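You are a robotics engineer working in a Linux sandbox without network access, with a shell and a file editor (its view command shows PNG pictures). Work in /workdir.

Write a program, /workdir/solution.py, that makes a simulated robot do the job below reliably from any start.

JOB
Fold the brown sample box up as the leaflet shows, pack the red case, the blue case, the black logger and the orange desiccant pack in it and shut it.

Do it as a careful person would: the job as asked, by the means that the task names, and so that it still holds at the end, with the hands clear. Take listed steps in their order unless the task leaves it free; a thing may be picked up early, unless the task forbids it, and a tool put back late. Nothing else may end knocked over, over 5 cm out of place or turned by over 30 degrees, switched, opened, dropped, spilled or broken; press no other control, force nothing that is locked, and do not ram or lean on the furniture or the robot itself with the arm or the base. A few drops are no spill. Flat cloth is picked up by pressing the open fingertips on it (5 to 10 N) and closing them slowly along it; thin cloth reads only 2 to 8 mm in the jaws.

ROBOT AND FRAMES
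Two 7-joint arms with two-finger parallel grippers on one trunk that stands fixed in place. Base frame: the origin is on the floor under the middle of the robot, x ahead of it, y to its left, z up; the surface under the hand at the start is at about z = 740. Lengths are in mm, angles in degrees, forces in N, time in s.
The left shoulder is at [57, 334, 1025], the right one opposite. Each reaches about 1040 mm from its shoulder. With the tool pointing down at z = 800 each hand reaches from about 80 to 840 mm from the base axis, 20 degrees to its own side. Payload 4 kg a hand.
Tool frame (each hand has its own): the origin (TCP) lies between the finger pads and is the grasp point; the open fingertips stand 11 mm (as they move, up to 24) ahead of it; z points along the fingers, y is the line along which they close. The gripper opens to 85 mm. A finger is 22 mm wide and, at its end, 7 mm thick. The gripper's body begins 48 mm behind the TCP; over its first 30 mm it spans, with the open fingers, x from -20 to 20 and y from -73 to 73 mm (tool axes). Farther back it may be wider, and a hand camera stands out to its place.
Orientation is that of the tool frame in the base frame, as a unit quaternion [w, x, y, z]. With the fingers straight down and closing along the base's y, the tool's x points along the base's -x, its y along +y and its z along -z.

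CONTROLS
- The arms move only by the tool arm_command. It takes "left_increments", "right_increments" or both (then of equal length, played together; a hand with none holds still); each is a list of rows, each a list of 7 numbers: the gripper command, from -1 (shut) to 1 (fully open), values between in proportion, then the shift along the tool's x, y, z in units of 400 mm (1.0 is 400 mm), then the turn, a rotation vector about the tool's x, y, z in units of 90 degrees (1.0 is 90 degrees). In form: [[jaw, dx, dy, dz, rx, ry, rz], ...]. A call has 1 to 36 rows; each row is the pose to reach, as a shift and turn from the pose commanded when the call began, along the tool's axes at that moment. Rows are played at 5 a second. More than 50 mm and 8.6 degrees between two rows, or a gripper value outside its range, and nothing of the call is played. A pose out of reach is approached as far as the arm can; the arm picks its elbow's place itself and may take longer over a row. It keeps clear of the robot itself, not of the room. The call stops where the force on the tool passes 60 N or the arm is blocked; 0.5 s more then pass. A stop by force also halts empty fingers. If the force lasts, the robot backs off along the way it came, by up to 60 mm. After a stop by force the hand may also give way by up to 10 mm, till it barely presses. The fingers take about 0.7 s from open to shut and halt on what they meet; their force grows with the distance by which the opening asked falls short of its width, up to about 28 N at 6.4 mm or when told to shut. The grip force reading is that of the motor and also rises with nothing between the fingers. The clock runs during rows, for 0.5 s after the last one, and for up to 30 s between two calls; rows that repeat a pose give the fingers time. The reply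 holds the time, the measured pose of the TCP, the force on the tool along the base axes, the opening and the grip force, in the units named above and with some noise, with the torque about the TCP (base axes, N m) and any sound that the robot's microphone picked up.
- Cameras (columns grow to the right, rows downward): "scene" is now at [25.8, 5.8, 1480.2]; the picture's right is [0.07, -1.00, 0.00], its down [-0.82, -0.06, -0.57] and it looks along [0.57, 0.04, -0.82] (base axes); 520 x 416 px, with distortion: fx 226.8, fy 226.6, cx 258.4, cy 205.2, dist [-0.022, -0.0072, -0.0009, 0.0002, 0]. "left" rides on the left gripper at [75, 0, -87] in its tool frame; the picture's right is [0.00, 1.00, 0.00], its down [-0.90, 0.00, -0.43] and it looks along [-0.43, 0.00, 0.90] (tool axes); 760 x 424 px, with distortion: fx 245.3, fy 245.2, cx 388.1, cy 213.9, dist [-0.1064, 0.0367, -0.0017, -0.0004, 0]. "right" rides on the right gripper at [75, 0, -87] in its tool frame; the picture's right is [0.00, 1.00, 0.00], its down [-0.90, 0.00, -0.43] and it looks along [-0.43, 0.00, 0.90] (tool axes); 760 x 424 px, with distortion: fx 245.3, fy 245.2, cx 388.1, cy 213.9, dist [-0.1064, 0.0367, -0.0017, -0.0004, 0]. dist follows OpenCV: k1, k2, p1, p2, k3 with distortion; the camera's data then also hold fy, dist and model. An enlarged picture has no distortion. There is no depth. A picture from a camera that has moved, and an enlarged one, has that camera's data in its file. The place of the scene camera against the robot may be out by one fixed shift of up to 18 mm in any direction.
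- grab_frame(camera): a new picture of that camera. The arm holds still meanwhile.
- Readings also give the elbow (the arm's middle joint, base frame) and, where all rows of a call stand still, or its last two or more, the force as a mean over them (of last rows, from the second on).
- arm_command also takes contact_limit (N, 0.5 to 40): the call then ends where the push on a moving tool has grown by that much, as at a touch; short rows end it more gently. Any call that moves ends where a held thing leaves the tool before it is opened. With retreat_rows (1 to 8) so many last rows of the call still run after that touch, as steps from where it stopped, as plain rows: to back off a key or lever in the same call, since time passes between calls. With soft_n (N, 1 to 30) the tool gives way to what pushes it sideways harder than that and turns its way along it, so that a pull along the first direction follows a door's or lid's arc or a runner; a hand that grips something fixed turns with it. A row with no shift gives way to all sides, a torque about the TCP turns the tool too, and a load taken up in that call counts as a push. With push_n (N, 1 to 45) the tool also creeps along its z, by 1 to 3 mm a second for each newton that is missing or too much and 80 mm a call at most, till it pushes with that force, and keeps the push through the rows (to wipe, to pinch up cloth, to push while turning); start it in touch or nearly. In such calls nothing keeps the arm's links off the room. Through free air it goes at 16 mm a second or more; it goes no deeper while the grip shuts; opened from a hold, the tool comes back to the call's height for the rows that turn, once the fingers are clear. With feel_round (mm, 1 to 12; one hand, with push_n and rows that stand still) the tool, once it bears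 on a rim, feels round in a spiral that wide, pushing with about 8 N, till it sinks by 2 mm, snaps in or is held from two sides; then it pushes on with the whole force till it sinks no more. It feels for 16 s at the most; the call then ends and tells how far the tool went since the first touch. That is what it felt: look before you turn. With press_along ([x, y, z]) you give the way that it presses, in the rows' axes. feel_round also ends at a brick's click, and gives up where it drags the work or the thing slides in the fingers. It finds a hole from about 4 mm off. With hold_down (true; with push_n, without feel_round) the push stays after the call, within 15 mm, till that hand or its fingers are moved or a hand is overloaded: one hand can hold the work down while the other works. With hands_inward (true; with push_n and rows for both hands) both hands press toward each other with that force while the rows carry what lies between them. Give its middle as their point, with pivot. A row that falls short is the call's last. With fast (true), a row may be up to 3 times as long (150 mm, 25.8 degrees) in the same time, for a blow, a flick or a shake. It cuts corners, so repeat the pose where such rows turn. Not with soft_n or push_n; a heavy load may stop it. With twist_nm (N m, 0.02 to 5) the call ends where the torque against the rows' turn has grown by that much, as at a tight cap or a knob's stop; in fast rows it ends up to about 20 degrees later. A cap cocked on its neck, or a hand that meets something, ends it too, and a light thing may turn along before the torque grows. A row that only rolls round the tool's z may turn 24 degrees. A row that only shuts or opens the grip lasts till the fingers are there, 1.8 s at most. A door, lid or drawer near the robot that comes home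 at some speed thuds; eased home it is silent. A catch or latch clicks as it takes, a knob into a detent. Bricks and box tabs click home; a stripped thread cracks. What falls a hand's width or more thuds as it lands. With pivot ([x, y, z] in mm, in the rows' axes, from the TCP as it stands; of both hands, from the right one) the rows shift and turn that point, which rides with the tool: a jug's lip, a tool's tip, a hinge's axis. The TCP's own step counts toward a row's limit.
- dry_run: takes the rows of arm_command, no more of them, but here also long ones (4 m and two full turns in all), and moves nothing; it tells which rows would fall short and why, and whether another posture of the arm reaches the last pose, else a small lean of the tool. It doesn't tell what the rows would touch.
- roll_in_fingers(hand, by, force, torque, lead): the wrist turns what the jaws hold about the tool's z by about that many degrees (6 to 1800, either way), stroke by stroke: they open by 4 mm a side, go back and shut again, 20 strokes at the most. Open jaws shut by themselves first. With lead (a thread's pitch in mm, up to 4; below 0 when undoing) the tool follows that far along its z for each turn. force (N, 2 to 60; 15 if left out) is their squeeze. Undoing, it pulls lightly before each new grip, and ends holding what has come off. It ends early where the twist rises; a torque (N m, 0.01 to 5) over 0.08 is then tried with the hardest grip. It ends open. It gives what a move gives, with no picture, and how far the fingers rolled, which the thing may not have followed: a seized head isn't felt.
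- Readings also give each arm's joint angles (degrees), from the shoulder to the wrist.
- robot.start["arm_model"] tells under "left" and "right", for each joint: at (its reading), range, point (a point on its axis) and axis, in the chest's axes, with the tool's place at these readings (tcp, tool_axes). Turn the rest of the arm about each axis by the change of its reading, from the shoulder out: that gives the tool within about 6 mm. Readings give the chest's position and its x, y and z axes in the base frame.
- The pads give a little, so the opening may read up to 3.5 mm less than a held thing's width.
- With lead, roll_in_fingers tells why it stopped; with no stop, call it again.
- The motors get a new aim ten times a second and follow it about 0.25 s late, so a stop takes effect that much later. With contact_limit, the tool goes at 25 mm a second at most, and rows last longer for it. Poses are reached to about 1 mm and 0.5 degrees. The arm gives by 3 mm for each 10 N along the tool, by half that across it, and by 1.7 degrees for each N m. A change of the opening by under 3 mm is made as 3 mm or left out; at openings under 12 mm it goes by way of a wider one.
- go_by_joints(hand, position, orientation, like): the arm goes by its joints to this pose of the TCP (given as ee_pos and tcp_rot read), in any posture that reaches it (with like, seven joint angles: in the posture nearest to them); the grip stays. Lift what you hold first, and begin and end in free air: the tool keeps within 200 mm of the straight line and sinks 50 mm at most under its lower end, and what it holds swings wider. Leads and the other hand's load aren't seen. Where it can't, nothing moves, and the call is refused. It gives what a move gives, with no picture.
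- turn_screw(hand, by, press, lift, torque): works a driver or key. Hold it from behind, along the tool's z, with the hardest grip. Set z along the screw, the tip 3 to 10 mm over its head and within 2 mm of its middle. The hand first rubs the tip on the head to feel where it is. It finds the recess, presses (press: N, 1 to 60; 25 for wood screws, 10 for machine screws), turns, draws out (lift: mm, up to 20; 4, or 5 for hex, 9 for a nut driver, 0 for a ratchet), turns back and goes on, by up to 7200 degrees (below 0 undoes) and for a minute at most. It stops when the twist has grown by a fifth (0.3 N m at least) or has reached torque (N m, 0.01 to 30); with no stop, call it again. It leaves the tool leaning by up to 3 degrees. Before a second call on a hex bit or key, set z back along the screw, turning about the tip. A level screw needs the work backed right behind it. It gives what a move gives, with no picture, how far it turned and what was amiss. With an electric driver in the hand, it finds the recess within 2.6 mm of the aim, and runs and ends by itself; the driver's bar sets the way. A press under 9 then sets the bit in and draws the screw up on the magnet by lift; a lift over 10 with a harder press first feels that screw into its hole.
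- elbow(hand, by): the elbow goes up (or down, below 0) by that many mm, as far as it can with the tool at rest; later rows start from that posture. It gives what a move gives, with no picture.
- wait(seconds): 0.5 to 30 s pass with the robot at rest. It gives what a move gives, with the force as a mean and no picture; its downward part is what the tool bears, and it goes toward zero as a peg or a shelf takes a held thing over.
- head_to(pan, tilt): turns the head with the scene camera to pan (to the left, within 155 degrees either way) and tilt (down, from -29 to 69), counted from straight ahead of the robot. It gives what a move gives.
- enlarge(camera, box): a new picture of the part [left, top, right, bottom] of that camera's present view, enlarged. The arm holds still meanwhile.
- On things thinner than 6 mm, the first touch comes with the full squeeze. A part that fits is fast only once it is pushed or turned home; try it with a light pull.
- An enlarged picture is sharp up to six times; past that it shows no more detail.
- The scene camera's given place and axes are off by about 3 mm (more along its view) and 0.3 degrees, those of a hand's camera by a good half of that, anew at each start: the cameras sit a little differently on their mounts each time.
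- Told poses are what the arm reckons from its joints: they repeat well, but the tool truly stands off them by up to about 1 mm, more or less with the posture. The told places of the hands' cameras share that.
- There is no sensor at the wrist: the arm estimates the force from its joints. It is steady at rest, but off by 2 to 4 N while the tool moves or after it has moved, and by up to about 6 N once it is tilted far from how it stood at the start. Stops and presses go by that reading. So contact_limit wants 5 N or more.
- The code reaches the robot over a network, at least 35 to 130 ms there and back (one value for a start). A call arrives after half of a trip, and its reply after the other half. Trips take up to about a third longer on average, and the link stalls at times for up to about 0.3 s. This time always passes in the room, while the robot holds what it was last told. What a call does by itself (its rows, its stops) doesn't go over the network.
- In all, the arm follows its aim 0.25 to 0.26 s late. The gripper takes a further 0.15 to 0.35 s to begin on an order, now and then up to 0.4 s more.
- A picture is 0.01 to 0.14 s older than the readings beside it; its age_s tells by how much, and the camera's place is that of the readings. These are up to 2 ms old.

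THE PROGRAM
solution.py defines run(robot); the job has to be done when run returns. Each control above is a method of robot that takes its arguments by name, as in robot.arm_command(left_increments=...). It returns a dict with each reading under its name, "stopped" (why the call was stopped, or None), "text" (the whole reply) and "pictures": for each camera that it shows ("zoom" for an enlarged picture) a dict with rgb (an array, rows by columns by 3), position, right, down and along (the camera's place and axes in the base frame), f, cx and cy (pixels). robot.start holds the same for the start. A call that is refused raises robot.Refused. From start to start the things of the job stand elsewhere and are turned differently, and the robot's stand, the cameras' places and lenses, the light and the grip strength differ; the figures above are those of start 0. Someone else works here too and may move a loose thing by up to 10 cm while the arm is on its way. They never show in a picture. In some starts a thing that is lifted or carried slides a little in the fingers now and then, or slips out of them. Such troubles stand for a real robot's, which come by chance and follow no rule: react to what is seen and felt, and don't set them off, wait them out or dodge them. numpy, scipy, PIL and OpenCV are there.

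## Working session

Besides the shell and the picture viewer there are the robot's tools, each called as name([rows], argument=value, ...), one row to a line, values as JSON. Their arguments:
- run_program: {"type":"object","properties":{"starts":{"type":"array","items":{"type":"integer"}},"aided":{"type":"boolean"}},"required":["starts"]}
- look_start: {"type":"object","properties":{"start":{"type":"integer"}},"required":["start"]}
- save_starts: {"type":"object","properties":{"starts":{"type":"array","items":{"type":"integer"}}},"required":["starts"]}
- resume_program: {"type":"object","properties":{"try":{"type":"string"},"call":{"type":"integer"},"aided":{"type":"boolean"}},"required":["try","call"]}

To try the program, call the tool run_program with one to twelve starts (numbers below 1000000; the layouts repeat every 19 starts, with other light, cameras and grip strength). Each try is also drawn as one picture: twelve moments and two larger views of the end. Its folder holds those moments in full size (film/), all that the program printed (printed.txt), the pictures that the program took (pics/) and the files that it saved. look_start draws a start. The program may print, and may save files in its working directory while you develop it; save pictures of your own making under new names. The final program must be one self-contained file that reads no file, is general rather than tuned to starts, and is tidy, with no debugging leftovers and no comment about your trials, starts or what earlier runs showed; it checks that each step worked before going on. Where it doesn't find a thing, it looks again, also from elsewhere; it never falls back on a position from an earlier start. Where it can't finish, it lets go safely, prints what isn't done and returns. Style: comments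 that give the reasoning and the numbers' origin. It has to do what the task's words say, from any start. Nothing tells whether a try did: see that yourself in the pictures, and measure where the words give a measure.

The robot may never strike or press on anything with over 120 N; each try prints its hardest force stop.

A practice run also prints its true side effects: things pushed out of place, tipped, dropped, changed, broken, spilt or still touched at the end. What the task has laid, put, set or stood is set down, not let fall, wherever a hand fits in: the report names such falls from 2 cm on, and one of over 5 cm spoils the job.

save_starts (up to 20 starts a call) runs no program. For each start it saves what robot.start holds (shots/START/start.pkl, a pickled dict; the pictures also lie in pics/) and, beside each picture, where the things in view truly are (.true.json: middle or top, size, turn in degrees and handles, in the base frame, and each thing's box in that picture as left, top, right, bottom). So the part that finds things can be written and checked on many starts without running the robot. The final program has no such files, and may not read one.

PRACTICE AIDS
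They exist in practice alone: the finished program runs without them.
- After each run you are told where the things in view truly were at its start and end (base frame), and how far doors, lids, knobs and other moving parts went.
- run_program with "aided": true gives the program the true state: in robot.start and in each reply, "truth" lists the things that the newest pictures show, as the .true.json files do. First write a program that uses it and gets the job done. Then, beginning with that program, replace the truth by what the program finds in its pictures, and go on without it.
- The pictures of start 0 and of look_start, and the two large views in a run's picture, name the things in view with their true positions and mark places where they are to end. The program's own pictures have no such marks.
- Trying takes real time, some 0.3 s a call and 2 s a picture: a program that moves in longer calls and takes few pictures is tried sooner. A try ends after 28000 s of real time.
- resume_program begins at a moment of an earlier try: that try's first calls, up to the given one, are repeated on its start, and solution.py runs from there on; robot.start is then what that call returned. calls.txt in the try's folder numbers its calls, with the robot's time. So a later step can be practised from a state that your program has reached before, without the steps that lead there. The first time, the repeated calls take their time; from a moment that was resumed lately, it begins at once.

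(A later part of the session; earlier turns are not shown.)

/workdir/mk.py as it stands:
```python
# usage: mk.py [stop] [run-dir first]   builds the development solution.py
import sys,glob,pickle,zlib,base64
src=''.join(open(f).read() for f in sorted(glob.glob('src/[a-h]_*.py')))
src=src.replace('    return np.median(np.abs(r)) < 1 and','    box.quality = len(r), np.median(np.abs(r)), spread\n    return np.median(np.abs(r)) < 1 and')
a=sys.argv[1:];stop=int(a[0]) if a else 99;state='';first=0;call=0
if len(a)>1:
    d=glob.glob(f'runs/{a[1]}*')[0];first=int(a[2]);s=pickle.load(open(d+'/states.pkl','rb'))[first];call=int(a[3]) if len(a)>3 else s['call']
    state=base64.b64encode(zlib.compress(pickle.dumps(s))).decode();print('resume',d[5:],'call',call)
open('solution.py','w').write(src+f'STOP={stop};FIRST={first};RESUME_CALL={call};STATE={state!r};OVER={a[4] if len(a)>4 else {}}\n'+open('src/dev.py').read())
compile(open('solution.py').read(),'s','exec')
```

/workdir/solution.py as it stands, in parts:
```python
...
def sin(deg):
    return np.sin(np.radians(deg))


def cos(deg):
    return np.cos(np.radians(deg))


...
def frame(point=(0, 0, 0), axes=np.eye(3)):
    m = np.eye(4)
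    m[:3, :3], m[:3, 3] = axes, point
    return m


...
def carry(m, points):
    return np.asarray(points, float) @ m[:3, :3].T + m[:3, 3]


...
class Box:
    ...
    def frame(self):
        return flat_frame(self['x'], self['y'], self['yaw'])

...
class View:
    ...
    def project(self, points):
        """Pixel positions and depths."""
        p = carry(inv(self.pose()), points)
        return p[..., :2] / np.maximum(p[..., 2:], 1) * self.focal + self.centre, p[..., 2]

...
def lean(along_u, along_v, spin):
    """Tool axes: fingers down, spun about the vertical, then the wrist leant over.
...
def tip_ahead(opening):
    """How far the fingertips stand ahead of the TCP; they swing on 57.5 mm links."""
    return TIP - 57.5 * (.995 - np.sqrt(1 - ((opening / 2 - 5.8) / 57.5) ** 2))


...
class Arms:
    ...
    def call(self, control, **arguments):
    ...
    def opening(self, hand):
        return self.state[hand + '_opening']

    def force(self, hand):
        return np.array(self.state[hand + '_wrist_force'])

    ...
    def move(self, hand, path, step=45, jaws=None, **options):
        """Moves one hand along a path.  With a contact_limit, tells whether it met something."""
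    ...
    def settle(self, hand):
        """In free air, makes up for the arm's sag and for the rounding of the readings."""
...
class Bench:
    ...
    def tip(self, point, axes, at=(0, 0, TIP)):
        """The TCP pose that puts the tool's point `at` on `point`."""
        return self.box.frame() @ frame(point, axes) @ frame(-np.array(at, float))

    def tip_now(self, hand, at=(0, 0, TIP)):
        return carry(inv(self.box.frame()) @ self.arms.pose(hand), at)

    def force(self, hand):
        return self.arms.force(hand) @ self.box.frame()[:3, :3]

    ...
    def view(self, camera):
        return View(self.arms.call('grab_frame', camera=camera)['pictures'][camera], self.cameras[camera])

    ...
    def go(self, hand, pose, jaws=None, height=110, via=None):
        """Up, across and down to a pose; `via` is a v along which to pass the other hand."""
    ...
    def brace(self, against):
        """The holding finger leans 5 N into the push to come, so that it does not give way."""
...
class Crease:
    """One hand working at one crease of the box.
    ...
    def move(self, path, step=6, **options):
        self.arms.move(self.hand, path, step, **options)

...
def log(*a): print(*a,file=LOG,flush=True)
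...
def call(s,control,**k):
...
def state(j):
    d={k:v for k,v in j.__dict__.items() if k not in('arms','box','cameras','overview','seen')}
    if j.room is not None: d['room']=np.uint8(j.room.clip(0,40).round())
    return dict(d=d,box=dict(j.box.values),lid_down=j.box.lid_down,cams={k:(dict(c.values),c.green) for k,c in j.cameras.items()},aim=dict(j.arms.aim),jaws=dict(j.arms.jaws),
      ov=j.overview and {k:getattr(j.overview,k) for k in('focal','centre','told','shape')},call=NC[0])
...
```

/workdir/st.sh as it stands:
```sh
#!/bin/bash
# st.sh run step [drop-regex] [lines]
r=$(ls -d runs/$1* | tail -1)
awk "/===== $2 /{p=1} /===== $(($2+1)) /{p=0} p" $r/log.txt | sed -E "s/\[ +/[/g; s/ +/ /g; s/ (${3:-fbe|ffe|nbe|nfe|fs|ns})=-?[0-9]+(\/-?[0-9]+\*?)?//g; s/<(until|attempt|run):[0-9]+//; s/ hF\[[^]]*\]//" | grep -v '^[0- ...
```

```bash
cd /workdir; ./st.sh 064_start214 15 'fbe|ffe|nbe|nfe|fs|ns|iw|wt|flap|fw|bw' 1,100 170 | grep -v -E "^[0-9]+ (go|park|let_go|press|level)" 
```

```text
===== 15 fold the lid's near wing call 358 t 630.6
359 brace:843<fold:1282 L[1.7 -211.5 6.4] e[7.2 -10.2 27.1] F[1. -3.6 24.2] w0/0 |
360 brace:843<fold:1282 L[1.7 -211.5 6.4] e[9.4 -9.4 28.7] F[2.7 -2.9 24.9] w0/0 |
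365 crack:992<fold:1284 R[-122.6 -216.7 7.6] e[0. 0.1 2.4] F[0.3 1.1 7.6] w22/0 |
366 crack:996<fold:1284 R[-117.3 -216.5 7.6] e[-4.4 0.3 1.7] F[-8.9 -2.2 7.5] w24/0 |
367 crack:996<fold:1284 R[-117. -216.5 7.6] e[-6. 0.3 1.2] F[-11.1 -2.7 4.9] w24/0 |
368 crack:996<fold:1284 R[-116.5 -216.5 7.5] e[-6.9 0.3 0.7] F[-14.7 -3. 5.4] w25/0 |
369 crack:1006<fold:1284 R[-95.3 -217.2 32.1] e[0.1 -0.3 -0.1] F[1.6 1.7 1.2] w22/0 |
371 crack:1011<fold:1284 R[-129.5 -217.3 44.9] e[0.2 -0.5 0.2] F[0.5 0.6 0.4] w22/0 |
374 LOOK measure:1088<fold:1285 0.6s at [479.5 -95.5 -0. ] ERR[-0.5 0.4 -0. ] n229 r0.28
377 crack:992<fold:1284 R[-122.8 -216.5 7.6] e[-0.1 0.4 2.5] F[1.4 -1. 6. ] w22/0 |
378 crack:996<fold:1284 R[-118. -216.4 7.4] e[-5. 0.4 1.3] F[-6.8 -3. 6.6] w24/0 |
379 crack:996<fold:1284 R[-117. -216.3 7.5] e[-8. 0.5 1. ] F[-16. -4.9 6.2] w25/0 |
380 crack:1006<fold:1284 R[-95. -216.7 31.5] e[0.1 0.1 0.2] F[1.2 1.2 -0.4] w22/0 | nw=2
382 crack:1011<fold:1284 R[-129.3 -217.1 44.9] e[0.4 -0.4 -0.1] F[0.2 1.6 0.7] w22/0 | nw=2
385 LOOK measure:1088<fold:1285 0.5s at [479.8 -95.1 -0. ] ERR[-0.2 -0.3 -0. ] n231 r0.27 nw=2/2
388 crack:992<fold:1284 R[-122.9 -216.4 7.1] e[-0.2 0.3 2.4] F[-0.7 -1.1 8.8] w22/0 |
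389 crack:996<fold:1284 R[-117.9 -216.2 7.5] e[-5. 0.5 2.2] F[-11.5 -5.3 7.4] w24/0 |
390 crack:996<fold:1284 R[-117.8 -216.2 7.5] e[-6.3 0.5 1.7] F[-13.4 -5.5 7.8] w24/0 |
391 crack:1006<fold:1284 R[-96.7 -217.2 32.1] e[0.4 -0.4 -0. ] F[1.5 0.7 0.3] w22/0 | nw=2
393 crack:1011<fold:1284 R[-129.4 -216.6 44.1] e[0.3 0.2 -0. ] F[1.5 -1.7 -0.7] w22/0 | nw=2
396 LOOK measure:1088<fold:1285 0.5s at [479.7 -95. -0. ] ERR[-0.3 -0.2 -0. ] n224 r0.27 nw=2/2
PRINT 396 Could not fold the lid's near wing: folding the near wing did not work.
407 LOOK recover:1083 0.3s at [479.1 -94.1 -0.2] ERR[0.1 -1.1 -0.2] n411 r0.37 nw=2/2
413 hold_lid:1258<fold:1281 L[-0.2 -209.1 9.3] e[-0.2 0.5 -0.8] F[0.4 -0.6 1.6] w0/22 | nw=2
419 LOOK hold_lid:1261<fold:1281 0.5s at [478.6 -93. 0. ] ERR[-0.4 0.8 0. ] n305 r0.32 nw=2/2
420 brace:843<fold:1282 L[0.6 -211.3 6.7] e[10.2 -8.5 22.1] F[7.6 -8. 18.2] w0/22 | nw=2
421 brace:843<fold:1282 L[0.5 -211.3 6.3] e[8.2 -3.1 27.2] F[1.4 4.2 28.9] w0/22 | nw=2
422 brace:843<fold:1282 L[0.5 -211.2 6.5] e[10.9 -6.9 26.6] F[5.8 -4.2 24.7] w0/22 | nw=2
425 crack:992<fold:1284 R[-122.4 -217.6 7.2] e[0.3 -0.9 2. ] F[-0.2 -1.4 8. ] w22/0 |
426 crack:996<fold:1284 R[-117.2 -217.3 7.5] e[-4.3 -0.6 1.7] F[-9.2 -4. 6.2] w24/0 |
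427 crack:996<fold:1284 R[-117. -217.3 7.5] e[-5.5 -0.6 1.2] F[-13.5 -4.2 4.3] w24/0 |
428 crack:1006<fold:1284 R[-95.6 -218. 33.1] e[1.1 -1.2 -0.2] F[0.7 0.4 0.8] w22/0 |
430 crack:1011<fold:1284 R[-129. -218. 45.3] e[0.7 -1.2 0.1] F[1. -0.5 -0.2] w22/0 |
433 LOOK measure:1088<fold:1285 0.6s at [478.7 -93.5 -0. ] ERR[-0.3 0.3 -0. ] n228 r0.27
434 brace:843<fold:1282 L[0.5 -210.6 6.4] e[10.3 -4.3 28.4] F[3.3 1.4 28.6] w0/22 |
437 crack:992<fold:1284 R[-122. -217.7 7.4] e[0.6 -1. 2.2] F[1.9 -0.6 7. ] w22/0 |
438 crack:996<fold:1284 R[-116.8 -217.4 7.3] e[-3.8 -0.7 1.5] F[-7.5 -4.1 7.8] w24/0 |
439 crack:996<fold:1284 R[-116.5 -217.4 7.3] e[-5.3 -0.7 1. ] F[-11.8 -4.3 5.5] w24/0 |
440 crack:1006<fold:1284 R[-95.4 -217.4 33.9] e[0.9 -0.6 0.5] F[1.6 -0.4 -0.2] w22/0 |
442 crack:1011<fold:1284 R[-129.5 -217.1 46.1] e[0.2 -0.4 0.2] F[1.8 -0.7 0. ] w22/0 |
445 LOOK measure:1088<fold:1285 0.6s at [478.9 -94.1 -0.1] ERR[-0.1 -0.2 -0.1] n244 r0.28
448 crack:992<fold:1284 R[-122.3 -217.2 7.5] e[0.4 -0.5 2.5] F[1.1 -1.5 7.6] w22/0 |
449 crack:996<fold:1284 R[-116.8 -217.1 7.6] e[-3.9 -0.4 1.8] F[-7.3 -3.6 7.7] w24/0 |
450 crack:996<fold:1284 R[-116.3 -217.3 7.4] e[-6.2 -0.6 1.2] F[-14. -5.7 8.9] w25/0 |
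451 crack:1006<fold:1284 R[-103.9 -216.8 33.1] e[-7.8 -0.1 0.6] F[-14.4 -4.3 5.1] w25/0 | nw=36
453 crack:1011<fold:1284 R[-129. -217.8 46. ] e[0.6 -1. 0.1] F[1.4 0.3 -0.2] w22/0 | nw=17
456 LOOK measure:1088<fold:1285 0.7s at [480. -93.9 -0.1] ERR[0. -0. -0.1] n209 r0.30 nw=16/17
457 lift:1017<fold:1287 R[-146.8 -214.5 38.2] e[0.4 -0. 0.2] F[1.8 0.2 0.2] w0/0 | nw=17
458 lift:1018<fold:1287 R[-91.6 -214.2 30.3] e[-1.2 0.3 -0.7] F[-4.1 2.5 -0.6] w0/0 | nw=101
459 overfold:1031<fold:1288 R[-66.9 -239.1 17.6] e[-1.1 0.3 0.5] F[-4.3 0.6 3.2] w0/0 | nw=160
461 overfold:1035<fold:1288 R[-123.8 -239.9 58. ] e[0.4 -0.4 0. ] F[2. -0.7 0.5] w0/0 | nw=95
464 LOOK measure:1088<fold:1289 0.8s at [480.5 -93.9 0.1] ERR[0.5 -0.1 0.1] n263 r0.38 nw=96/95
464 DONE at [480.5 -93.9 0.1] ERR[0.5 -0.1 0.1] n263 r0.38 nw=96/95
```

```bash
cd /workdir; for s in 217 218 225 219 224; do echo "--- $s"; ./st.sh 064_start$s 15 'fbe|ffe|nbe|nfe|fs|ns|iw|wt|flap|fw|bw' 1,100 150 | grep -E "crack|LOOK" | sed -E 's/<fold:[0-9]+//'; done
```

```text
--- 217
312 go:784<crack:990 R[125. -240. 87.7] e[0.6 -0.3 -0.1] F[0.1 0.9 0.7] w0/0 |
313 go:790<crack:990 R[-123.6 -216.4 19.2] e[0.2 0.3 0.7] F[-2.7 1.4 -2.2] w22/0 |
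314 crack:992 R[-122.8 -217.1 7.2] e[0. -0.3 3. ] F[-4. 0.7 7.4] w22/0 |
315 crack:996 R[-115.4 -216.9 7.1] e[-2.5 -0.3 2.2] F[-9.6 0.5 6.4] w23/0 |
316 crack:996 R[-115. -217. 7.] e[-4.9 -0.3 1.7] F[-15.9 0.1 4.5] w24/0 |
319 crack:1006 R[-95.6 -216.2 33. ] e[-0.4 0.6 0.2] F[-3.1 1.3 -1.3] w21/0 |
321 crack:1011 R[-130.5 -216.5 44.9] e[-0.7 0.3 0. ] F[-1.2 2.2 -0.7] w21/0 |
324 LOOK measure:1088 0.7s at [424.3 -134.7 0.2] ERR[-0.7 -0.1 0.2] n231 r0.22
325 go:784<crack:990 R[-131.6 -216.1 92.9] e[-0.4 0.1 0.2] F[-2.6 2.3 -0.5] w21/0 |
326 go:790<crack:990 R[-123.7 -217.3 18.8] e[0.1 -0.5 0.4] F[-3.2 0.1 -0.9] w21/0 |
327 crack:992 R[-122.8 -217.1 7.3] e[-0.1 -0.3 2.7] F[-4.2 -0.9 5.8] w21/0 |
328 crack:996 R[-115.4 -216.9 7.6] e[-2.5 -0.1 2.4] F[-12. -2.1 3.4] w22/0 |
329 crack:996 R[-115.3 -216.9 7.6] e[-3.9 -0.1 1.9] F[-15. -2.5 3.7] w22/0 |
330 crack:996 R[-115.1 -216.9 7.5] e[-5.2 -0.1 1.3] F[-17.6 -2.6 1.4] w23/0 |
331 crack:1006 R[-102.5 -217. 36.2] e[-7.1 -0.3 3.4] F[-19.9 -2.7 8.9] w23/0 | nw=46
333 crack:1011 R[-129.7 -217.4 48.8] e[0.1 -0.5 1.1] F[-1.6 1.3 -0.7] w21/0 | nw=26
336 LOOK measure:1088 0.5s at [424.4 -134.8 0.3] ERR[-0.6 -0.2 0.3] n206 r0.22 nw=26/26
344 LOOK measure:1088 0.5s at [424.4 -135.1 0.4] ERR[-0.6 -0.5 0.4] n286 r0.33 nw=91/94
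--- 218
326 go:784<crack:990 R[125.2 -239.4 88.6] e[0.4 -0. 0.8] F[0.8 0.4 0.5] w0/0 |
327 go:790<crack:990 R[-123.5 -215.9 19.3] e[0.4 0.9 0.9] F[1.1 1.7 -0.6] w22/0 |
330 crack:992 R[-122.5 -216.3 7.3] e[0.4 0.5 2.1] F[-0.6 1.1 5.8] w22/0 |
331 crack:996 R[-115.9 -216. 7. ] e[-2.8 0.8 1.1] F[-8.6 0.2 6. ] w24/0 |
332 crack:996 R[-115.5 -216. 7. ] e[-3.9 0.8 0.7] F[-11.3 0.6 3.4] w24/0 |
333 crack:996 R[-115.4 -216.1 7. ] e[-5.3 0.8 0.2] F[-15. -0.7 4. ] w24/0 |
336 crack:1006 R[-95.4 -217. 33.4] e[0. -0.1 0. ] F[-0.7 2.5 -1.8] w21/0 |
338 crack:1011 R[-129.7 -216.8 46.1] e[0.2 0. 0.7] F[0.9 0.8 -1.6] w21/0 |
341 LOOK measure:1088 0.8s at [414.1 -145.4 0.7] ERR[0.3 -0.8 -0.3] n205 r0.24
342 go:784<crack:990 R[-132.1 -215.9 93.2] e[-0.8 0.4 0.5] F[1. 1.2 -2.7] w21/0 |
343 go:790<crack:990 R[-123.4 -216.2 18.6] e[0.4 0.5 0.1] F[0.6 2.2 -1.3] w21/0 |
344 crack:992 R[-122.9 -216.3 7.1] e[-0.2 0.5 2.3] F[-0.8 0. 4.6] w21/0 |
345 crack:996 R[-116.1 -216.2 7.2] e[-3.2 0.5 1.7] F[-8. -1.3 4.4] w23/0 |
346 crack:996 R[-115.8 -216. 6.9] e[-4.9 0.7 1. ] F[-12.6 -0.9 2.2] w24/0 |
349 crack:1006 R[-102.2 -215.9 35.9] e[-6. 0.9 2.7] F[-16.4 -4.5 6.5] w24/0 | nw=42
351 crack:1011 R[-129.8 -216.7 48.4] e[-0.1 0.2 0.1] F[0.8 1.6 -1.5] w21/0 | nw=21
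354 LOOK measure:1088 0.5s at [414.5 -145.3 0.9] ERR[-0.2 -1.7 -0.1] n227 r0.24 nw=19/21
362 LOOK measure:1088 0.5s at [414.4 -145.4 1. ] ERR[0.6 -1.8 -0. ] n260 r0.26 nw=89/94
--- 225
354 go:784<crack:990 R[124.1 -239.5 87. ] e[-0.3 -0.2 -0.8] F[-0.8 -0.2 -1. ] w0/0 | lid=2
355 go:790<crack:990 R[-124.4 -215.6 16.6] e[-0.6 1.2 -1.8] F[0.1 2.1 -2.4] w22/0 | lid=2
358 crack:992 R[-122.4 -216. 7.2] e[0.3 0.7 2.1] F[0.4 0.5 3. ] w22/0 | lid=2
359 crack:996 R[-116.1 -215.5 7.1] e[-3.2 1.2 1.4] F[-8.9 -1.2 3.2] w23/0 | lid=2
360 crack:996 R[-115.8 -215.6 7.2] e[-4.6 1.2 1. ] F[-12. -0.9 0.5] w24/0 | lid=2
361 crack:996 R[-115.8 -215.6 7.4] e[-6. 1.1 0.7] F[-14.2 -0.8 0.5] w24/0 | lid=2
364 crack:1006 R[-102.3 -215.7 36.2] e[-6.5 1. 3.6] F[-17.6 -0.5 8.9] w24/0 | lid=2 nw=43
366 crack:1011 R[-130.1 -216.3 49.2] e[-0.3 0.5 0.5] F[1.6 0.9 -1.9] w22/0 | lid=2 nw=21
369 LOOK measure:1088 0.5s at [403.9 -145.8 1.2] ERR[0.1 -0.2 0.2] n187 r0.22 nw=20/21
377 LOOK measure:1088 0.7s at [404.1 -146.2 1.3] ERR[0.3 -0.6 0.3] n244 r0.27 nw=86/95*
385 LOOK measure:1088 0.6s at [403.9 -146.2 1.3] ERR[0.1 -0.6 0.3] n240 r0.25 nw=82/97*
393 LOOK measure:1088 0.5s at [403.6 -146.2 1.3] ERR[-0.2 -0.6 0.3] n237 r0.29 nw=86/97*
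--- 219
355 go:784<crack:990 R[124.1 -239.9 87.5] e[-0.5 -0.2 -0.3] F[-0.2 -1.2 -1.6] w0/0 |
356 go:790<crack:990 R[-124.4 -216.7 17.5] e[-0.6 0.1 -1. ] F[1.6 -1. 0.9] w22/0 |
357 crack:992 R[-124. -216.2 9.6] e[-1.1 0.5 3.6] F[-1.7 -7.9 11.5] w22/0 |
358 crack:996 R[-115.4 -215.3 10.1] e[-2.4 1.4 1.2] F[-2.8 -1.6 5.6] w23/0 |
359 crack:996 R[-114.4 -215.6 9.7] e[-7.1 1.1 0.4] F[-13. -7.1 8.2] w24/0 |
360 crack:1006 R[-101.9 -215.4 36. ] e[-8.2 1.2 1.2] F[-16.2 -4.9 8.2] w24/0 | nw=42
362 crack:1011 R[-129.7 -216.2 47.5] e[-0. 0.6 -1. ] F[0.6 -4. 0.5] w22/0 | nw=21
365 LOOK measure:1088 0.5s at [421.8 -135.5 0.5] ERR[1. 0.1 -0.5] n248 r0.29 nw=22/21
373 LOOK measure:1088 0.5s at [422. -135.4 1.1] ERR[1.2 0.2 0.1] n294 r0.43 nw=90/95
--- 224
325 go:784<crack:990 R[124.9 -238.8 88.8] e[0.2 0.8 1. ] F[-4.1 -1.4 -2.3] w0/0 |
326 go:790<crack:990 R[-123.8 -217.4 18.8] e[-0.1 -0.5 0.5] F[-1.3 -2.7 0. ] w22/0 |
327 crack:992 R[-123.1 -217.1 9.6] e[-0.2 -0.3 5.1] F[-5.2 -3.4 13.4] w22/0 |
328 crack:996 R[-120.9 -217.3 9.5] e[-7.6 -0.5 2.2] F[-28.5 -2.8 4.6] w25/0 |
329 crack:1006 R[-104.7 -218.1 35.3] e[-5. -1.3 2.5] F[-20.1 -3. 6. ] w24/0 | nw=40
331 crack:1011 R[-129.2 -217.3 48.7] e[0.5 -0.4 1.2] F[-2.1 -1.5 0.5] w22/0 | nw=19
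334 LOOK measure:1088 0.5s at [332.4 -172.6 1.2] ERR[-0.4 0.8 0.2] n163 r0.21 nw=19/19
342 LOOK measure:1088 0.7s at [333.5 -172.7 1.5] ERR[-0.3 0.6 0.5] n213 r0.28 nw=86/93*
```

```bash
cd /workdir; cat > x1.py <<'EOF'

def trial(j,slant=-42,back=14,force=14.5,step=2,top=16,jaw=22,t=0,grow=0):
    self=Crease(j,'right',(-87.5,-215+t),(-1,0),-270,39,slant)
    bench, hand, length = self.bench, self.hand, self.length
    axes = lean(*self.along[:2] * self.slant, 0) @ lean(0, 0, 0).T @ lean(*self.out[:2] * back, self.spin)
    at = (0, jaw/2 * np.sign(axes[:, 1] @ self.out), tip_ahead(jaw))
    def pad(x, z):
        return bench.tip(self.point + self.out * x + (0, 0, z + ground), axes, at)
    def pad_now():
        p = bench.tip_now(hand, at) - self.point
        return p @ self.out, p[2] - ground
    ground = 1.7 + 7 * abs(sin(self.slant))
    if FIRSTGO[0]: bench.go(hand, pad(length + 8, 10), jaw, via=-350);FIRSTGO[0]=0
    else: self.move(pad(length+8,10),10,jaws=jaw);j.arms.settle(hand)
    idle, sag = bench.force(hand) @ self.out, pad_now()[1] - 10
    self.move(pad(length + 7, -3.5 - sag), 4)
    ground += max(pad_now()[1], -1) - sag
    squeeze = 3
    for i in range(6):
        self.move(pad(length - squeeze, -1.8 + .5 * min(i, 2)), 2)
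        felt = bench.force(hand) @ self.out - idle
        if felt > force-1.5 or i == 5: break
        give = pad_now()[0] - length + squeeze
        squeeze += np.clip((force - felt) * max(give, 1) / max(felt, 3), 1.5, 6)
    edge = pad_now()[0];f0=bench.force(hand)
    radius = 2 * length - squeeze - edge - .5
    arc=[pad(edge - length + (radius-grow*a/top) * cos(a), (radius-grow*a/top) * sin(a) - 1.2) for a in np.linspace(0, top, 4)]
    self.move(arc[1:], step)
    x,z=pad_now();f=bench.force(hand);a=TR['near wing']['now']
    log('TRIAL',dict(slant=slant,back=back,force=force,step=step,jaw=jaw),f'felt {felt:.0f} F0{f0} -> wing {a:.1f} pad z {z:.1f} edge z {39*sin(a):.1f} F{f} lid {TR["lid"]["now"]:.1f}')
    if a>8: self.move(arc[::-1]+[pad(length-squeeze,-3)],3)
    else: self.move(pad(length+8,12),10)
    self.move([pad(length+4,2),pad(length+8,12)],10)
FIRSTGO=[1]
def experiment(j):
    j.brace((-1,0))
    for rep in range(3):
        for k in VARS: trial(j,**k)
_steps=steps
def steps(j):
    s=_steps(j);s[15]=('exp',experiment,j);return s
EOF
python3 mk.py 16 064_start214 15; cat x1.py >> solution.py; echo "VARS=[{},dict(step=6),dict(force=20),dict(back=10,jaw=30),dict(slant=-30),dict(back=18)]" >> solution.py
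```

```text
resume 064_start214 call 358
```

resume_program(try="064_start214", call=358, aided=true)

```text
start 214: the program ran to its end; ended at 816 s after 140 calls; force stops 0; side effects: box lid is still touched; picture: runs/065_start214/film.png
truly, at the start (base frame, mm): brown sample box middle [533.0, -80.0, 741.0], turned 157.0 degrees; red case middle [508.0, 195.0, 755.0], turned -79.0 degrees; brown sample box inside top [532.0, -81.0, 743.0], turned 157.0 degrees; blue case middle [579.0, 205.0, 755.0], turned -86.0 degrees; black logger middle [650.0, 215.0, 754.0], turned -80.0 degrees; orange desiccant pack middle [721.0, 226.0, 755.0], turned -84.0 degrees; brown sample box back wall middle [491.0, -177.0, 741.0], turned to -0.0 degrees (shut 90.0, open 0.0); brown sample box left back ear middle [598.0, -222.0, 741.0], turned to 0.0 degrees (shut 90.0, open 0.0); brown sample box lid middle [452.0, -270.0, 741.0], turned to -0.0 degrees (shut 90.0, open 0.0); brown sample box left side middle [639.0, -125.0, 741.0], turned to 0.0 degrees (shut 90.0, open 0.0); brown sample box right back ear middle [385.0, -131.0, 741.0], turned to 0.0 degrees (shut 90.0, open 0.0); brown sample box left lid wing middle [547.0, -314.0, 741.0], turned to 0.0 degrees (shut 90.0, open 0.0); brown sample box right side middle [426.0, -34.0, 741.0], turned to 0.0 degrees (shut 90.0, open 0.0); brown sample box right lid wing middle [353.0, -231.0, 741.0], turned to 0.0 degrees (shut 90.0, open 0.0); brown sample box front wall middle [574.0, 17.0, 741.0], turned to -0.0 degrees (shut 90.0, open 0.0); brown sample box left front ear middle [681.0, -26.0, 741.0], turned to -0.0 degrees (shut 90.0, open 0.0)
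truly, at the end (base frame, mm): brown sample box middle [480.0, -107.0, 785.0], turned -179.0 degrees; red case middle [508.0, 195.0, 755.0], turned -79.0 degrees; brown sample box inside top [480.0, -109.0, 786.0], turned -179.0 degrees; blue case middle [579.0, 205.0, 755.0], turned -86.0 degrees; black logger middle [650.0, 215.0, 754.0], turned -80.0 degrees; orange desiccant pack middle [721.0, 226.0, 755.0], turned -84.0 degrees; brown sample box lid middle [483.0, -301.0, 741.0], turned to 0.0 degrees (shut 90.0, open 0.0); brown sample box right lid wing middle [377.0, -305.0, 741.0], turned to 0.1 degrees (shut 90.0, open 0.0); brown sample box left lid wing middle [568.0, -303.0, 760.0], turned to 95.2 degrees (shut 90.0, open 0.0); brown sample box lid flap middle [484.0, -389.0, 757.0], turned to 53.8 degrees (shut 90.0, open 0.0); brown sample box back wall middle [481.0, -200.0, 741.0], turned to 32.4 degrees (shut 90.0, open 0.0); brown sample box right back ear middle [416.0, -189.0, 762.0], turned to 84.3 degrees (shut 90.0, open 0.0); brown sample box left back ear middle [546.0, -187.0, 763.0], turned to 85.5 degrees (shut 90.0, open 0.0); brown sample box right side middle [389.0, -121.0, 806.0], turned to 89.5 degrees (shut 90.0, open 0.0); brown sample box left side middle [572.0, -119.0, 806.0], turned to 89.5 degrees (shut 90.0, open 0.0); brown sample box wall top middle [480.0, -67.0, 868.0], turned to 92.4 degrees (shut 90.0, open 0.0)
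truly, parts that move: brown sample box back wall turns from 90 (shut) to 0 (open) degrees: -0 at the start, -2.4 to 82 on the way, 32.4 at the end; brown sample box left back ear turns from 90 (shut) to 0 (open) degrees: 0 at the start, -27.9 to 145.9 on the way, 85.5 at the end; brown sample box lid turns from 90 (shut) to 0 (open) degrees: -0 at the start, -0.2 to 9.9 on the way, 0 at the end; brown sample box left side turns from 90 (shut) to 0 (open) degrees: 0 at the start, 0 to 146.4 on the way, 89.5 at the end; brown sample box right back ear turns from 90 (shut) to 0 (open) degrees: 0 at the start, -61.4 to 141.9 on the way, 84.3 at the end; brown sample box left lid wing turns from 90 (shut) to 0 (open) degrees: 0 at the start, 0 to 160.5 on the way, 95.2 at the end; brown sample box right side turns from 90 (shut) to 0 (open) degrees: 0 at the start, 0 to 155.5 on the way, 89.5 at the end; brown sample box right lid wing turns from 90 (shut) to 0 (open) degrees: 0 at the start, 0 to 4.4 on the way, 0.1 at the end
finished 498
```

```bash
cd /workdir; grep TRIAL runs/065*/log.txt | sed -E "s/'//g; s/\[ +/[/g; s/ +/ /g"; grep -A9 -m1 "trial" runs/065*/log.txt | cut -c1-130
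```

```text
TRIAL {slant: -42, back: 14, force: 14.5, step: 2, jaw: 22} felt 14 F0[-13.1 -4.3 6.5] -> wing 0.1 pad z 1.2 edge z 0.1 F[-16.2 -0.8 -13.4] lid 0.0
TRIAL {slant: -42, back: 14, force: 14.5, step: 6, jaw: 22} felt 14 F0[-11.7 -2.9 8.7] -> wing 1.5 pad z 7.9 edge z 1.0 F[0.2 0.7 0.8] lid 0.0
TRIAL {slant: -42, back: 14, force: 20, step: 2, jaw: 22} felt 19 F0[-18. -3.2 6.6] -> wing 0.1 pad z 1.1 edge z 0.1 F[-19.4 -1.2 -12.2] lid 0.0
TRIAL {slant: -42, back: 10, force: 14.5, step: 2, jaw: 30} felt 14 F0[-13. -2.1 7.2] -> wing 4.1 pad z 6.9 edge z 2.8 F[-4.4 0.9 -1.8] lid 0.1
TRIAL {slant: -30, back: 14, force: 14.5, step: 2, jaw: 22} felt 13 F0[-12.3 -3.8 4.8] -> wing 4.4 pad z 6.4 edge z 3.0 F[-5.5 -0.9 -0.6] lid 0.0
TRIAL {slant: -42, back: 18, force: 14.5, step: 2, jaw: 22} felt 14 F0[-12.6 -2.1 3.7] -> wing 2.9 pad z 6.3 edge z 2.0 F[-5.8 -0.1 -1.7] lid 0.0
TRIAL {slant: -42, back: 14, force: 14.5, step: 2, jaw: 22} felt 15 F0[-14.2 -3.5 4.9] -> wing 0.1 pad z 0.9 edge z 0.1 F[-14.5 -1.5 -14.2] lid 0.0
TRIAL {slant: -42, back: 14, force: 14.5, step: 6, jaw: 22} felt 13 F0[-12.3 -2.1 7.7] -> wing 1.1 pad z 7.9 edge z 0.7 F[1. 0.9 1.3] lid 0.0
TRIAL {slant: -42, back: 14, force: 20, step: 2, jaw: 22} felt 22 F0[-21.3 -4.1 6.1] -> wing 0.1 pad z 0.3 edge z 0.1 F[-23.1 -1.9 -13.4] lid 0.0
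TRIAL {slant: -42, back: 10, force: 14.5, step: 2, jaw: 30} felt 13 F0[-11.9 -1.1 3.9] -> wing 1.6 pad z 7.9 edge z 1.1 F[1.3 -1.8 0.4] lid 0.0
TRIAL {slant: -30, back: 14, force: 14.5, step: 2, jaw: 22} felt 14 F0[-12.3 -3.6 5. ] -> wing 1.2 pad z 7.3 edge z 0.8 F[0.5 -0.7 -0.6] lid 0.0
TRIAL {slant: -42, back: 18, force: 14.5, step: 2, jaw: 22} felt 13 F0[-12.2 -3.8 4.7] -> wing 1.3 pad z 7.5 edge z 0.9 F[1.2 0.7 0. ] lid 0.0
TRIAL {slant: -42, back: 14, force: 14.5, step: 2, jaw: 22} felt 15 F0[-12.9 -1.6 4.6] -> wing 1.3 pad z 7.8 edge z 0.9 F[0.3 -0.1 -0.1] lid 0.0
TRIAL {slant: -42, back: 14, force: 14.5, step: 6, jaw: 22} felt 14 F0[-10.3 -1.9 4.8] -> wing 0.1 pad z 7.8 edge z 0.1 F[0.9 0.9 -0.3] lid 0.0
TRIAL {slant: -42, back: 14, force: 20, step: 2, jaw: 22} felt 19 F0[-17.4 -3.8 6.6] -> wing 0.1 pad z 1.2 edge z 0.1 F[-19. -0.2 -15.4] lid 0.0
TRIAL {slant: -42, back: 10, force: 14.5, step: 2, jaw: 30} felt 16 F0[-14.8 -4. 4.5] -> wing 1.7 pad z 7.6 edge z 1.2 F[-0.6 -0.3 0.8] lid 0.0
TRIAL {slant: -30, back: 14, force: 14.5, step: 2, jaw: 22} felt 14 F0[-13. -4.7 6.3] -> wing 1.2 pad z 6.8 edge z 0.8 F[0.8 -1.1 0. ] lid 0.0
TRIAL {slant: -42, back: 18, force: 14.5, step: 2, jaw: 22} felt 13 F0[-12.6 -2.4 1.7] -> wing 0.1 pad z 7.2 edge z 0.1 F[2. -0.1 2.1] lid 0.0
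360 go:784<trial:1749 R[ 124.3 -240.    88.5] e[-0.2 -0.4  0.7] F[ 1.  -0.4 -0.4] w0/0 hF[ 1. -5. 25.] | bw=33 fbe=86 fs=90 fw=95 
361 go:790<trial:1749 R[-124.1 -215.    17.9] e[-0.4  1.8 -0.6] F[ 0.6 -0.1  0.2] w22/0 hF[ 1. -5. 25.] | bw=33 fbe=86 fs=90 fw=95
362 settle:626<go:793 R[-123.2 -216.8   18.5] e[ 0.4  0.1 -0. ] F[ 0.5 -0.4  0.7] w22/0 hF[ 1. -5. 25.] | bw=33 fbe=86 fs=90 fw=95
363 trial:1752<experiment:1774 R[-122.4 -217.     7.3] e[ 0.2 -0.1  2.3] F[-0.6 -0.7  6.9] w22/0 hF[ 1. -5. 25.] | bw=33 fbe=86 fs
364 trial:1756<experiment:1774 R[-117.2 -217.1    7.4] e[-4.3 -0.3  1.8] F[-7.1 -3.1  8.6] w24/0 hF[ 1. -5. 25.] | bw=33 fbe=86 fs
365 trial:1756<experiment:1774 R[-116.7 -216.8    7.5] e[-7.5 -0.   1.5] F[-13.1  -4.3   6.5] w25/0 hF[ 1. -5. 25.] | bw=33 fbe=86
366 trial:1764<experiment:1774 R[-115.4 -216.8    8.4] e[-7.8  0.2 -6.1] F[-16.2  -0.8 -13.4] w25/0 hF[ 1. -5. 25.] | bw=33 fbe=86
TRIAL {'slant': -42, 'back': 14, 'force': 14.5, 'step': 2, 'jaw': 22} felt 14 F0[-13.1  -4.3   6.5] -> wing 0.1 pad z 1.2 edge z 0
367 trial:1768<experiment:1774 R[-123.3 -217.2   19.9] e[ 0.4 -0.3  0.5] F[ 1.5 -0.1  1. ] w22/0 hF[ 2. -3. 24.] | bw=33 fbe=86 fs
368 trial:1769<experiment:1774 R[-123.5 -217.1   19.4] e[ 0.2 -0.2  0. ] F[2.3 2.  0.2] w22/0 hF[ 2. -3. 24.] | bw=33 fbe=86 fs=90
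```

```bash
cd /workdir; python3 - <<'EOF'
s=open('x1.py').read()
s=s.replace("    self.move(arc[1:], step)\n","""    for a in np.linspace(0,top,9)[1:]:
        self.move(pad(edge - length + radius * cos(a), radius * sin(a) - 1.2),step)
        w=TR['near wing'];log(f"STEP aim {radius*sin(a)-1.2:.1f} pad {np.array(pad_now())} wing {w['now']} c{w['centre']} tilt {w.get('tilt')} F{bench.force(hand)} T{np.array(j.arms.state['right_torque'])*10} w{j.arms.opening(hand)}")
""").replace("range(3):\n        for k","range(1):\n        for k")
open('x2.py','w').write(s)
EOF
python3 mk.py 16 064_start214 15; cat x2.py >> solution.py; echo "VARS=[dict(top=22),dict(slant=-20,top=22),dict(slant=0,top=22)]" >> solution.py
```

```text
resume 064_start214 call 358
```

resume_program(try="064_start214", call=358, aided=true)

```text
start 214: the program crashed; ended at 684 s after 43 calls; force stops 0; side effects: none; picture: runs/066_start214/film.png
truly, at the start (base frame, mm): brown sample box middle [533.0, -80.0, 741.0], turned 157.0 degrees; red case middle [508.0, 195.0, 755.0], turned -79.0 degrees; brown sample box inside top [532.0, -81.0, 743.0], turned 157.0 degrees; blue case middle [579.0, 205.0, 755.0], turned -86.0 degrees; black logger middle [650.0, 215.0, 754.0], turned -80.0 degrees; orange desiccant pack middle [721.0, 226.0, 755.0], turned -84.0 degrees; brown sample box back wall middle [491.0, -177.0, 741.0], turned to -0.0 degrees (shut 90.0, open 0.0); brown sample box left back ear middle [598.0, -222.0, 741.0], turned to 0.0 degrees (shut 90.0, open 0.0); brown sample box lid middle [452.0, -270.0, 741.0], turned to -0.0 degrees (shut 90.0, open 0.0); brown sample box left side middle [639.0, -125.0, 741.0], turned to 0.0 degrees (shut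 90.0, open 0.0); brown sample box right back ear middle [385.0, -131.0, 741.0], turned to 0.0 degrees (shut 90.0, open 0.0); brown sample box left lid wing middle [547.0, -314.0, 741.0], turned to 0.0 degrees (shut 90.0, open 0.0); brown sample box right side middle [426.0, -34.0, 741.0], turned to 0.0 degrees (shut 90.0, open 0.0); brown sample box right lid wing middle [353.0, -231.0, 741.0], turned to 0.0 degrees (shut 90.0, open 0.0); brown sample box front wall middle [574.0, 17.0, 741.0], turned to -0.0 degrees (shut 90.0, open 0.0); brown sample box left front ear middle [681.0, -26.0, 741.0], turned to -0.0 degrees (shut 90.0, open 0.0)
truly, at the end (base frame, mm): brown sample box middle [479.0, -93.0, 741.0], turned -180.0 degrees; red case middle [508.0, 195.0, 755.0], turned -79.0 degrees; brown sample box inside top [479.0, -95.0, 743.0], turned -180.0 degrees; blue case middle [579.0, 205.0, 755.0], turned -86.0 degrees; black logger middle [650.0, 215.0, 754.0], turned -80.0 degrees; orange desiccant pack middle [721.0, 226.0, 755.0], turned -84.0 degrees; brown sample box lid flap middle [480.0, -341.0, 874.0], turned to 53.9 degrees (shut 90.0, open 0.0); brown sample box lid middle [480.0, -278.0, 812.0], turned to -0.1 degrees (shut 90.0, open 0.0); brown sample box left lid wing middle [565.0, -269.0, 829.0], turned to 95.3 degrees (shut 90.0, open 0.0); brown sample box right lid wing middle [374.0, -281.0, 814.0], turned to 0.1 degrees (shut 90.0, open 0.0); brown sample box wall top middle [478.0, -15.0, 789.0], turned to 92.8 degrees (shut 90.0, open 0.0); brown sample box back wall middle [479.0, -195.0, 755.0], turned to 34.4 degrees (shut 90.0, open 0.0); brown sample box front wall middle [478.0, -11.0, 766.0], turned to 89.4 degrees (shut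 90.0, open 0.0); brown sample box inner wall middle [478.0, -18.0, 766.0], turned to 86.4 degrees (shut 90.0, open 0.0); brown sample box right back ear middle [414.0, -174.0, 766.0], turned to 84.7 degrees (shut 90.0, open 0.0); goods board middle [614.0, 210.0, 743.0], turned -82.0 degrees
truly, parts that move: brown sample box back wall turns from 90 (shut) to 0 (open) degrees: -0 at the start, -0 to 34.4 on the way, 34.4 at the end; brown sample box left back ear turns from 90 (shut) to 0 (open) degrees: 0 at the start, 0 to 85.7 on the way, 85.6 at the end; brown sample box lid turns from 90 (shut) to 0 (open) degrees: -0 at the start, -0.2 to -0 on the way, -0.1 at the end; brown sample box left side turns from 90 (shut) to 0 (open) degrees: 0 at the start, 0 to 89.6 on the way, 89.6 at the end; brown sample box right back ear turns from 90 (shut) to 0 (open) degrees: 0 at the start, 0 to 84.7 on the way, 84.7 at the end; brown sample box left lid wing turns from 90 (shut) to 0 (open) degrees: 0 at the start, 0 to 95.4 on the way, 95.3 at the end; brown sample box right side turns from 90 (shut) to 0 (open) degrees: 0 at the start, 0 to 89.5 on the way, 89.5 at the end; brown sample box right lid wing turns from 90 (shut) to 0 (open) degrees: 0 at the start, 0 to 9.4 on the way, 0.1 at the end
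Could not exp: the right hand was stopped: out of reach.
Traceback (most recent call last):
  File "solution.py", line 1731, in run
    log('=====',i,name,'call',NC[0],'t',j.arms.state.get('clock'));ok=attempt(j,name,step,*args);report(j,'DONE')
                                                                      ~~~~~~~^^^^^^^^^^^^^^^^^^^
  File "solution.py", line 1614, in attempt
    method(*arguments)
    ~~~~~~^^^^^^^^^^^^
  File "solution.py", line 1774, in experiment
    j.brace((-1,0))
    ~~~~~~~^^^^^^^^
  File "solution.py", line 837, in brace
    hand = self.holder[0]
           ~~~~~~~~~~~^^^
TypeError: 'NoneType' object is not subscriptable
```

```bash
cd /workdir; grep -E "TRIAL|STEP" runs/066*/log.txt | sed -E "s/'//g; s/\[ +/[/g; s/ +/ /g"
```

```text
STEP aim 0.3 pad [39.8 0.3] wing 0.1 c[374.0, -306.0, 741.0] tilt None F[-14.2 -2.8 3.8] T[-2.2 3.5 3.2] w24.8
STEP aim 1.8 pad [39.9 0.3] wing 0.1 c[374.0, -306.0, 741.0] tilt None F[-13.8 -2.1 -1.7] T[-2.5 3.2 3.4] w24.8
STEP aim 3.3 pad [39.9 0.2] wing 0.1 c[374.0, -306.0, 741.0] tilt None F[-13.8 -1.8 -4.4] T[-2.6 3. 3.2] w24.8
STEP aim 4.8 pad [39.6 0.5] wing 0.1 c[374.0, -306.0, 741.0] tilt None F[-14.6 -0.9 -9.6] T[-2.7 4. 3.4] w25.1
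STEP aim 6.2 pad [38.8 0.6] wing 0.1 c[374.0, -306.0, 741.0] tilt None F[-14.9 -0. -12.1] T[-3.5 2.5 2.2] w24.8
STEP aim 7.7 pad [35.6 7.1] wing 5.6 c[375.0, -306.0, 743.0] tilt None F[-9.1 -1.4 -0.5] T[-0.4 2.6 1. ] w23.5
STEP aim 9.1 pad [35.1 8.3] wing 7.2 c[375.0, -306.0, 744.0] tilt None F[-10.7 -1.4 0.4] T[-0.4 2.9 1.9] w24.0
STEP aim 10.5 pad [34.9 9.5] wing 9.2 c[375.0, -306.0, 744.0] tilt None F[-9.6 -0.3 -0.3] T[-1.2 3.6 2.7] w23.5
TRIAL {slant: -42, back: 14, force: 14.5, step: 2, jaw: 22} felt 14 F0[-13.6 -3. 6.4] -> wing 9.2 pad z 9.5 edge z 6.2 F[-9.6 -0.3 -0.3] lid 0.0
STEP aim 0.3 pad [39.3 -1.4] wing 0.1 c[375.0, -305.0, 741.0] tilt None F[-13. -2.3 -2.2] T[-0.7 1. 0.2] w24.0
STEP aim 1.8 pad [39.3 -1.3] wing 0.1 c[375.0, -305.0, 741.0] tilt None F[-12.9 -1.8 -5.2] T[-0.7 0.7 0.1] w24.0
STEP aim 3.3 pad [39.1 -1.3] wing 0.1 c[375.0, -305.0, 741.0] tilt None F[-13.7 -1. -10.5] T[-0.4 0.8 0.1] w24.3
STEP aim 4.7 pad [39.1 -1. ] wing 0.1 c[375.0, -305.0, 741.0] tilt None F[-14.4 -1.2 -12. ] T[1.7 0.1 1.4] w24.3
STEP aim 6.2 pad [35.2 5.1] wing 4.1 c[375.0, -305.0, 743.0] tilt None F[-8.3 -1.8 -0.8] T[-0.5 3. -0.6] w23.2
STEP aim 7.6 pad [34.8 6.2] wing 5.4 c[375.0, -305.0, 743.0] tilt None F[-8.9 -0.5 -1.1] T[-1.2 3.5 -1.3] w23.5
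STEP aim 9.1 pad [34.8 8. ] wing 8.1 c[375.0, -305.0, 744.0] tilt None F[-8.7 -0. -1.7] T[-0.1 3. -0.4] w23.5
STEP aim 10.5 pad [34.5 8.9] wing 9.4 c[375.0, -305.0, 744.0] tilt None F[-8.7 0.1 -2.2] T[0.1 2.3 -1.2] w23.5
TRIAL {slant: -20, back: 14, force: 14.5, step: 2, jaw: 22} felt 14 F0[-13. -3. 0.9] -> wing 9.4 pad z 8.9 edge z 6.4 F[-8.7 0.1 -2.2] lid 0.0
```

```bash
cd /workdir; python3 - <<'EOF'
s=open('x2.py').read()
s=s.replace("        w=TR['near wing'];","""        if round(a/top*8) in (3,7):
            P=carry(j.box.frame(),(-126,-222,2))
            for cam in ('right','left','scene'):
                v=j.view(cam);p,d=v.project(P[None]);m=32*v.focal[0]/d[0];m=max(m,14);p=p[0]
                try: cv2.imwrite(f'z{round(a/top*8)}{cam}.png',j.arms.call('enlarge',camera=cam,box=[int(x) for x in (p[0]-m,p[1]-m,p[0]+m,p[1]+m)])['pictures']['zoom']['rgb'][...,::-1])
                except Failed as e: log(cam,p,e)
        w=TR['near wing'];""")
open('x3.py','w').write(s)
EOF
python3 mk.py 16 064_start214 15; cat x3.py >> solution.py; echo "VARS=[dict(top=22)]" >> solution.py
```

```text
resume 064_start214 call 358
```

resume_program(try="064_start214", call=358, aided=true)

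```text
start 214: the program ran to its end; ended at 653 s after 29 calls; force stops 0; side effects: box lid is still touched; picture: runs/067_start214/film.png
truly, at the start (base frame, mm): brown sample box middle [533.0, -80.0, 741.0], turned 157.0 degrees; red case middle [508.0, 195.0, 755.0], turned -79.0 degrees; brown sample box inside top [532.0, -81.0, 743.0], turned 157.0 degrees; blue case middle [579.0, 205.0, 755.0], turned -86.0 degrees; black logger middle [650.0, 215.0, 754.0], turned -80.0 degrees; orange desiccant pack middle [721.0, 226.0, 755.0], turned -84.0 degrees; brown sample box back wall middle [491.0, -177.0, 741.0], turned to -0.0 degrees (shut 90.0, open 0.0); brown sample box left back ear middle [598.0, -222.0, 741.0], turned to 0.0 degrees (shut 90.0, open 0.0); brown sample box lid middle [452.0, -270.0, 741.0], turned to -0.0 degrees (shut 90.0, open 0.0); brown sample box left side middle [639.0, -125.0, 741.0], turned to 0.0 degrees (shut 90.0, open 0.0); brown sample box right back ear middle [385.0, -131.0, 741.0], turned to 0.0 degrees (shut 90.0, open 0.0); brown sample box left lid wing middle [547.0, -314.0, 741.0], turned to 0.0 degrees (shut 90.0, open 0.0); brown sample box right side middle [426.0, -34.0, 741.0], turned to 0.0 degrees (shut 90.0, open 0.0); brown sample box right lid wing middle [353.0, -231.0, 741.0], turned to 0.0 degrees (shut 90.0, open 0.0); brown sample box front wall middle [574.0, 17.0, 741.0], turned to -0.0 degrees (shut 90.0, open 0.0); brown sample box left front ear middle [681.0, -26.0, 741.0], turned to -0.0 degrees (shut 90.0, open 0.0)
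truly, at the end (base frame, mm): brown sample box middle [479.0, -109.0, 786.0], turned -180.0 degrees; red case middle [508.0, 195.0, 755.0], turned -79.0 degrees; brown sample box inside top [479.0, -111.0, 786.0], turned -180.0 degrees; blue case middle [579.0, 205.0, 755.0], turned -86.0 degrees; black logger middle [650.0, 215.0, 754.0], turned -80.0 degrees; brown sample box lid middle [480.0, -302.0, 741.0], turned to 0.0 degrees (shut 90.0, open 0.0); brown sample box right lid wing middle [375.0, -306.0, 741.0], turned to 0.1 degrees (shut 90.0, open 0.0); brown sample box left lid wing middle [566.0, -305.0, 760.0], turned to 95.4 degrees (shut 90.0, open 0.0); brown sample box lid flap middle [481.0, -390.0, 757.0], turned to 54.0 degrees (shut 90.0, open 0.0); brown sample box back wall middle [480.0, -201.0, 741.0], turned to 32.6 degrees (shut 90.0, open 0.0); brown sample box right back ear middle [415.0, -190.0, 762.0], turned to 84.4 degrees (shut 90.0, open 0.0); brown sample box left back ear middle [545.0, -189.0, 763.0], turned to 85.6 degrees (shut 90.0, open 0.0); brown sample box right side middle [388.0, -122.0, 806.0], turned to 89.5 degrees (shut 90.0, open 0.0); brown sample box left side middle [571.0, -121.0, 806.0], turned to 89.6 degrees (shut 90.0, open 0.0); brown sample box wall top middle [479.0, -68.0, 868.0], turned to 92.8 degrees (shut 90.0, open 0.0); brown sample box inner wall middle [479.0, -59.0, 846.0], turned to 86.3 degrees (shut 90.0, open 0.0)
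truly, parts that move: brown sample box back wall turns from 90 (shut) to 0 (open) degrees: -0 at the start, -0 to 32.7 on the way, 32.6 at the end; brown sample box left back ear turns from 90 (shut) to 0 (open) degrees: 0 at the start, 0 to 85.7 on the way, 85.6 at the end; brown sample box lid turns from 90 (shut) to 0 (open) degrees: -0 at the start, -0 to -0 on the way, 0 at the end; brown sample box left side turns from 90 (shut) to 0 (open) degrees: 0 at the start, 0 to 89.6 on the way, 89.6 at the end; brown sample box right back ear turns from 90 (shut) to 0 (open) degrees: 0 at the start, 0 to 84.5 on the way, 84.4 at the end; brown sample box left lid wing turns from 90 (shut) to 0 (open) degrees: 0 at the start, 0 to 95.4 on the way, 95.4 at the end; brown sample box right side turns from 90 (shut) to 0 (open) degrees: 0 at the start, 0 to 89.5 on the way, 89.5 at the end; brown sample box right lid wing turns from 90 (shut) to 0 (open) degrees: 0 at the start, 0 to 8.4 on the way, 0.1 at the end
finished 387
```

```bash
cd /workdir; grep -E "TRIAL|STEP|^left|^right|^scene" runs/067*/log.txt | sed -E "s/'//g; s/\[ +/[/g; s/ +/ /g"; python3 - <<'EOF'
import cv2,glob,numpy as np
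d=glob.glob('runs/067*')[0]
rows=[]
for k in (3,7):
    r=[]
    for c in ('right','left','scene'):
        im=cv2.imread(f'{d}/z{k}{c}.png'); r.append(cv2.resize(im,(480,480)) if im is not None else np.zeros((480,480,3),np.uint8))
    rows.append(np.hstack(r))
cv2.imwrite('v/a.png',np.vstack(rows))
EOF
```

```text
STEP aim 0.3 pad [39.9 0.6] wing 0.0 c[374.0, -306.0, 741.0] tilt None F[-14.6 -4.1 3.7] T[-1.7 2.4 4. ] w25.1
STEP aim 1.8 pad [39.9 0.6] wing 0.0 c[374.0, -306.0, 741.0] tilt None F[-14.6 -3.9 1.1] T[-1.9 2.2 3.9] w25.1
STEP aim 3.3 pad [39.7 0.6] wing 0.0 c[374.0, -306.0, 741.0] tilt None F[-14.2 -3. -4.5] T[-2.1 1.8 3.6] w25.1
STEP aim 4.8 pad [39.7 0.7] wing 0.0 c[374.0, -306.0, 741.0] tilt None F[-16. -2.9 -6.9] T[-2.3 2.5 3.6] w25.1
STEP aim 6.3 pad [39.1 1.1] wing 0.1 c[374.0, -306.0, 741.0] tilt None F[-15.2 -2.4 -10.3] T[-2.6 2.9 2.7] w24.8
STEP aim 7.7 pad [35.5 6.5] wing 4.6 c[375.0, -306.0, 743.0] tilt None F[-8.1 -0.2 1.2] T[-3. 3.6 1.9] w23.5
STEP aim 9.2 pad [35.1 7.9] wing 6.4 c[375.0, -306.0, 743.0] tilt None F[-9.3 -0.1 0.3] T[-3. 3.2 2. ] w23.5
STEP aim 10.6 pad [34.9 9.3] wing 8.4 c[375.0, -306.0, 744.0] tilt None F[-9.2 -0.9 0.4] T[-2.9 3.3 2.3] w23.5
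TRIAL {slant: -42, back: 14, force: 14.5, step: 2, jaw: 22} felt 15 F0[-14.4 -4.7 9. ] -> wing 8.4 pad z 9.3 edge z 5.7 F[-9.2 -0.9 0.4] lid 0.0
```

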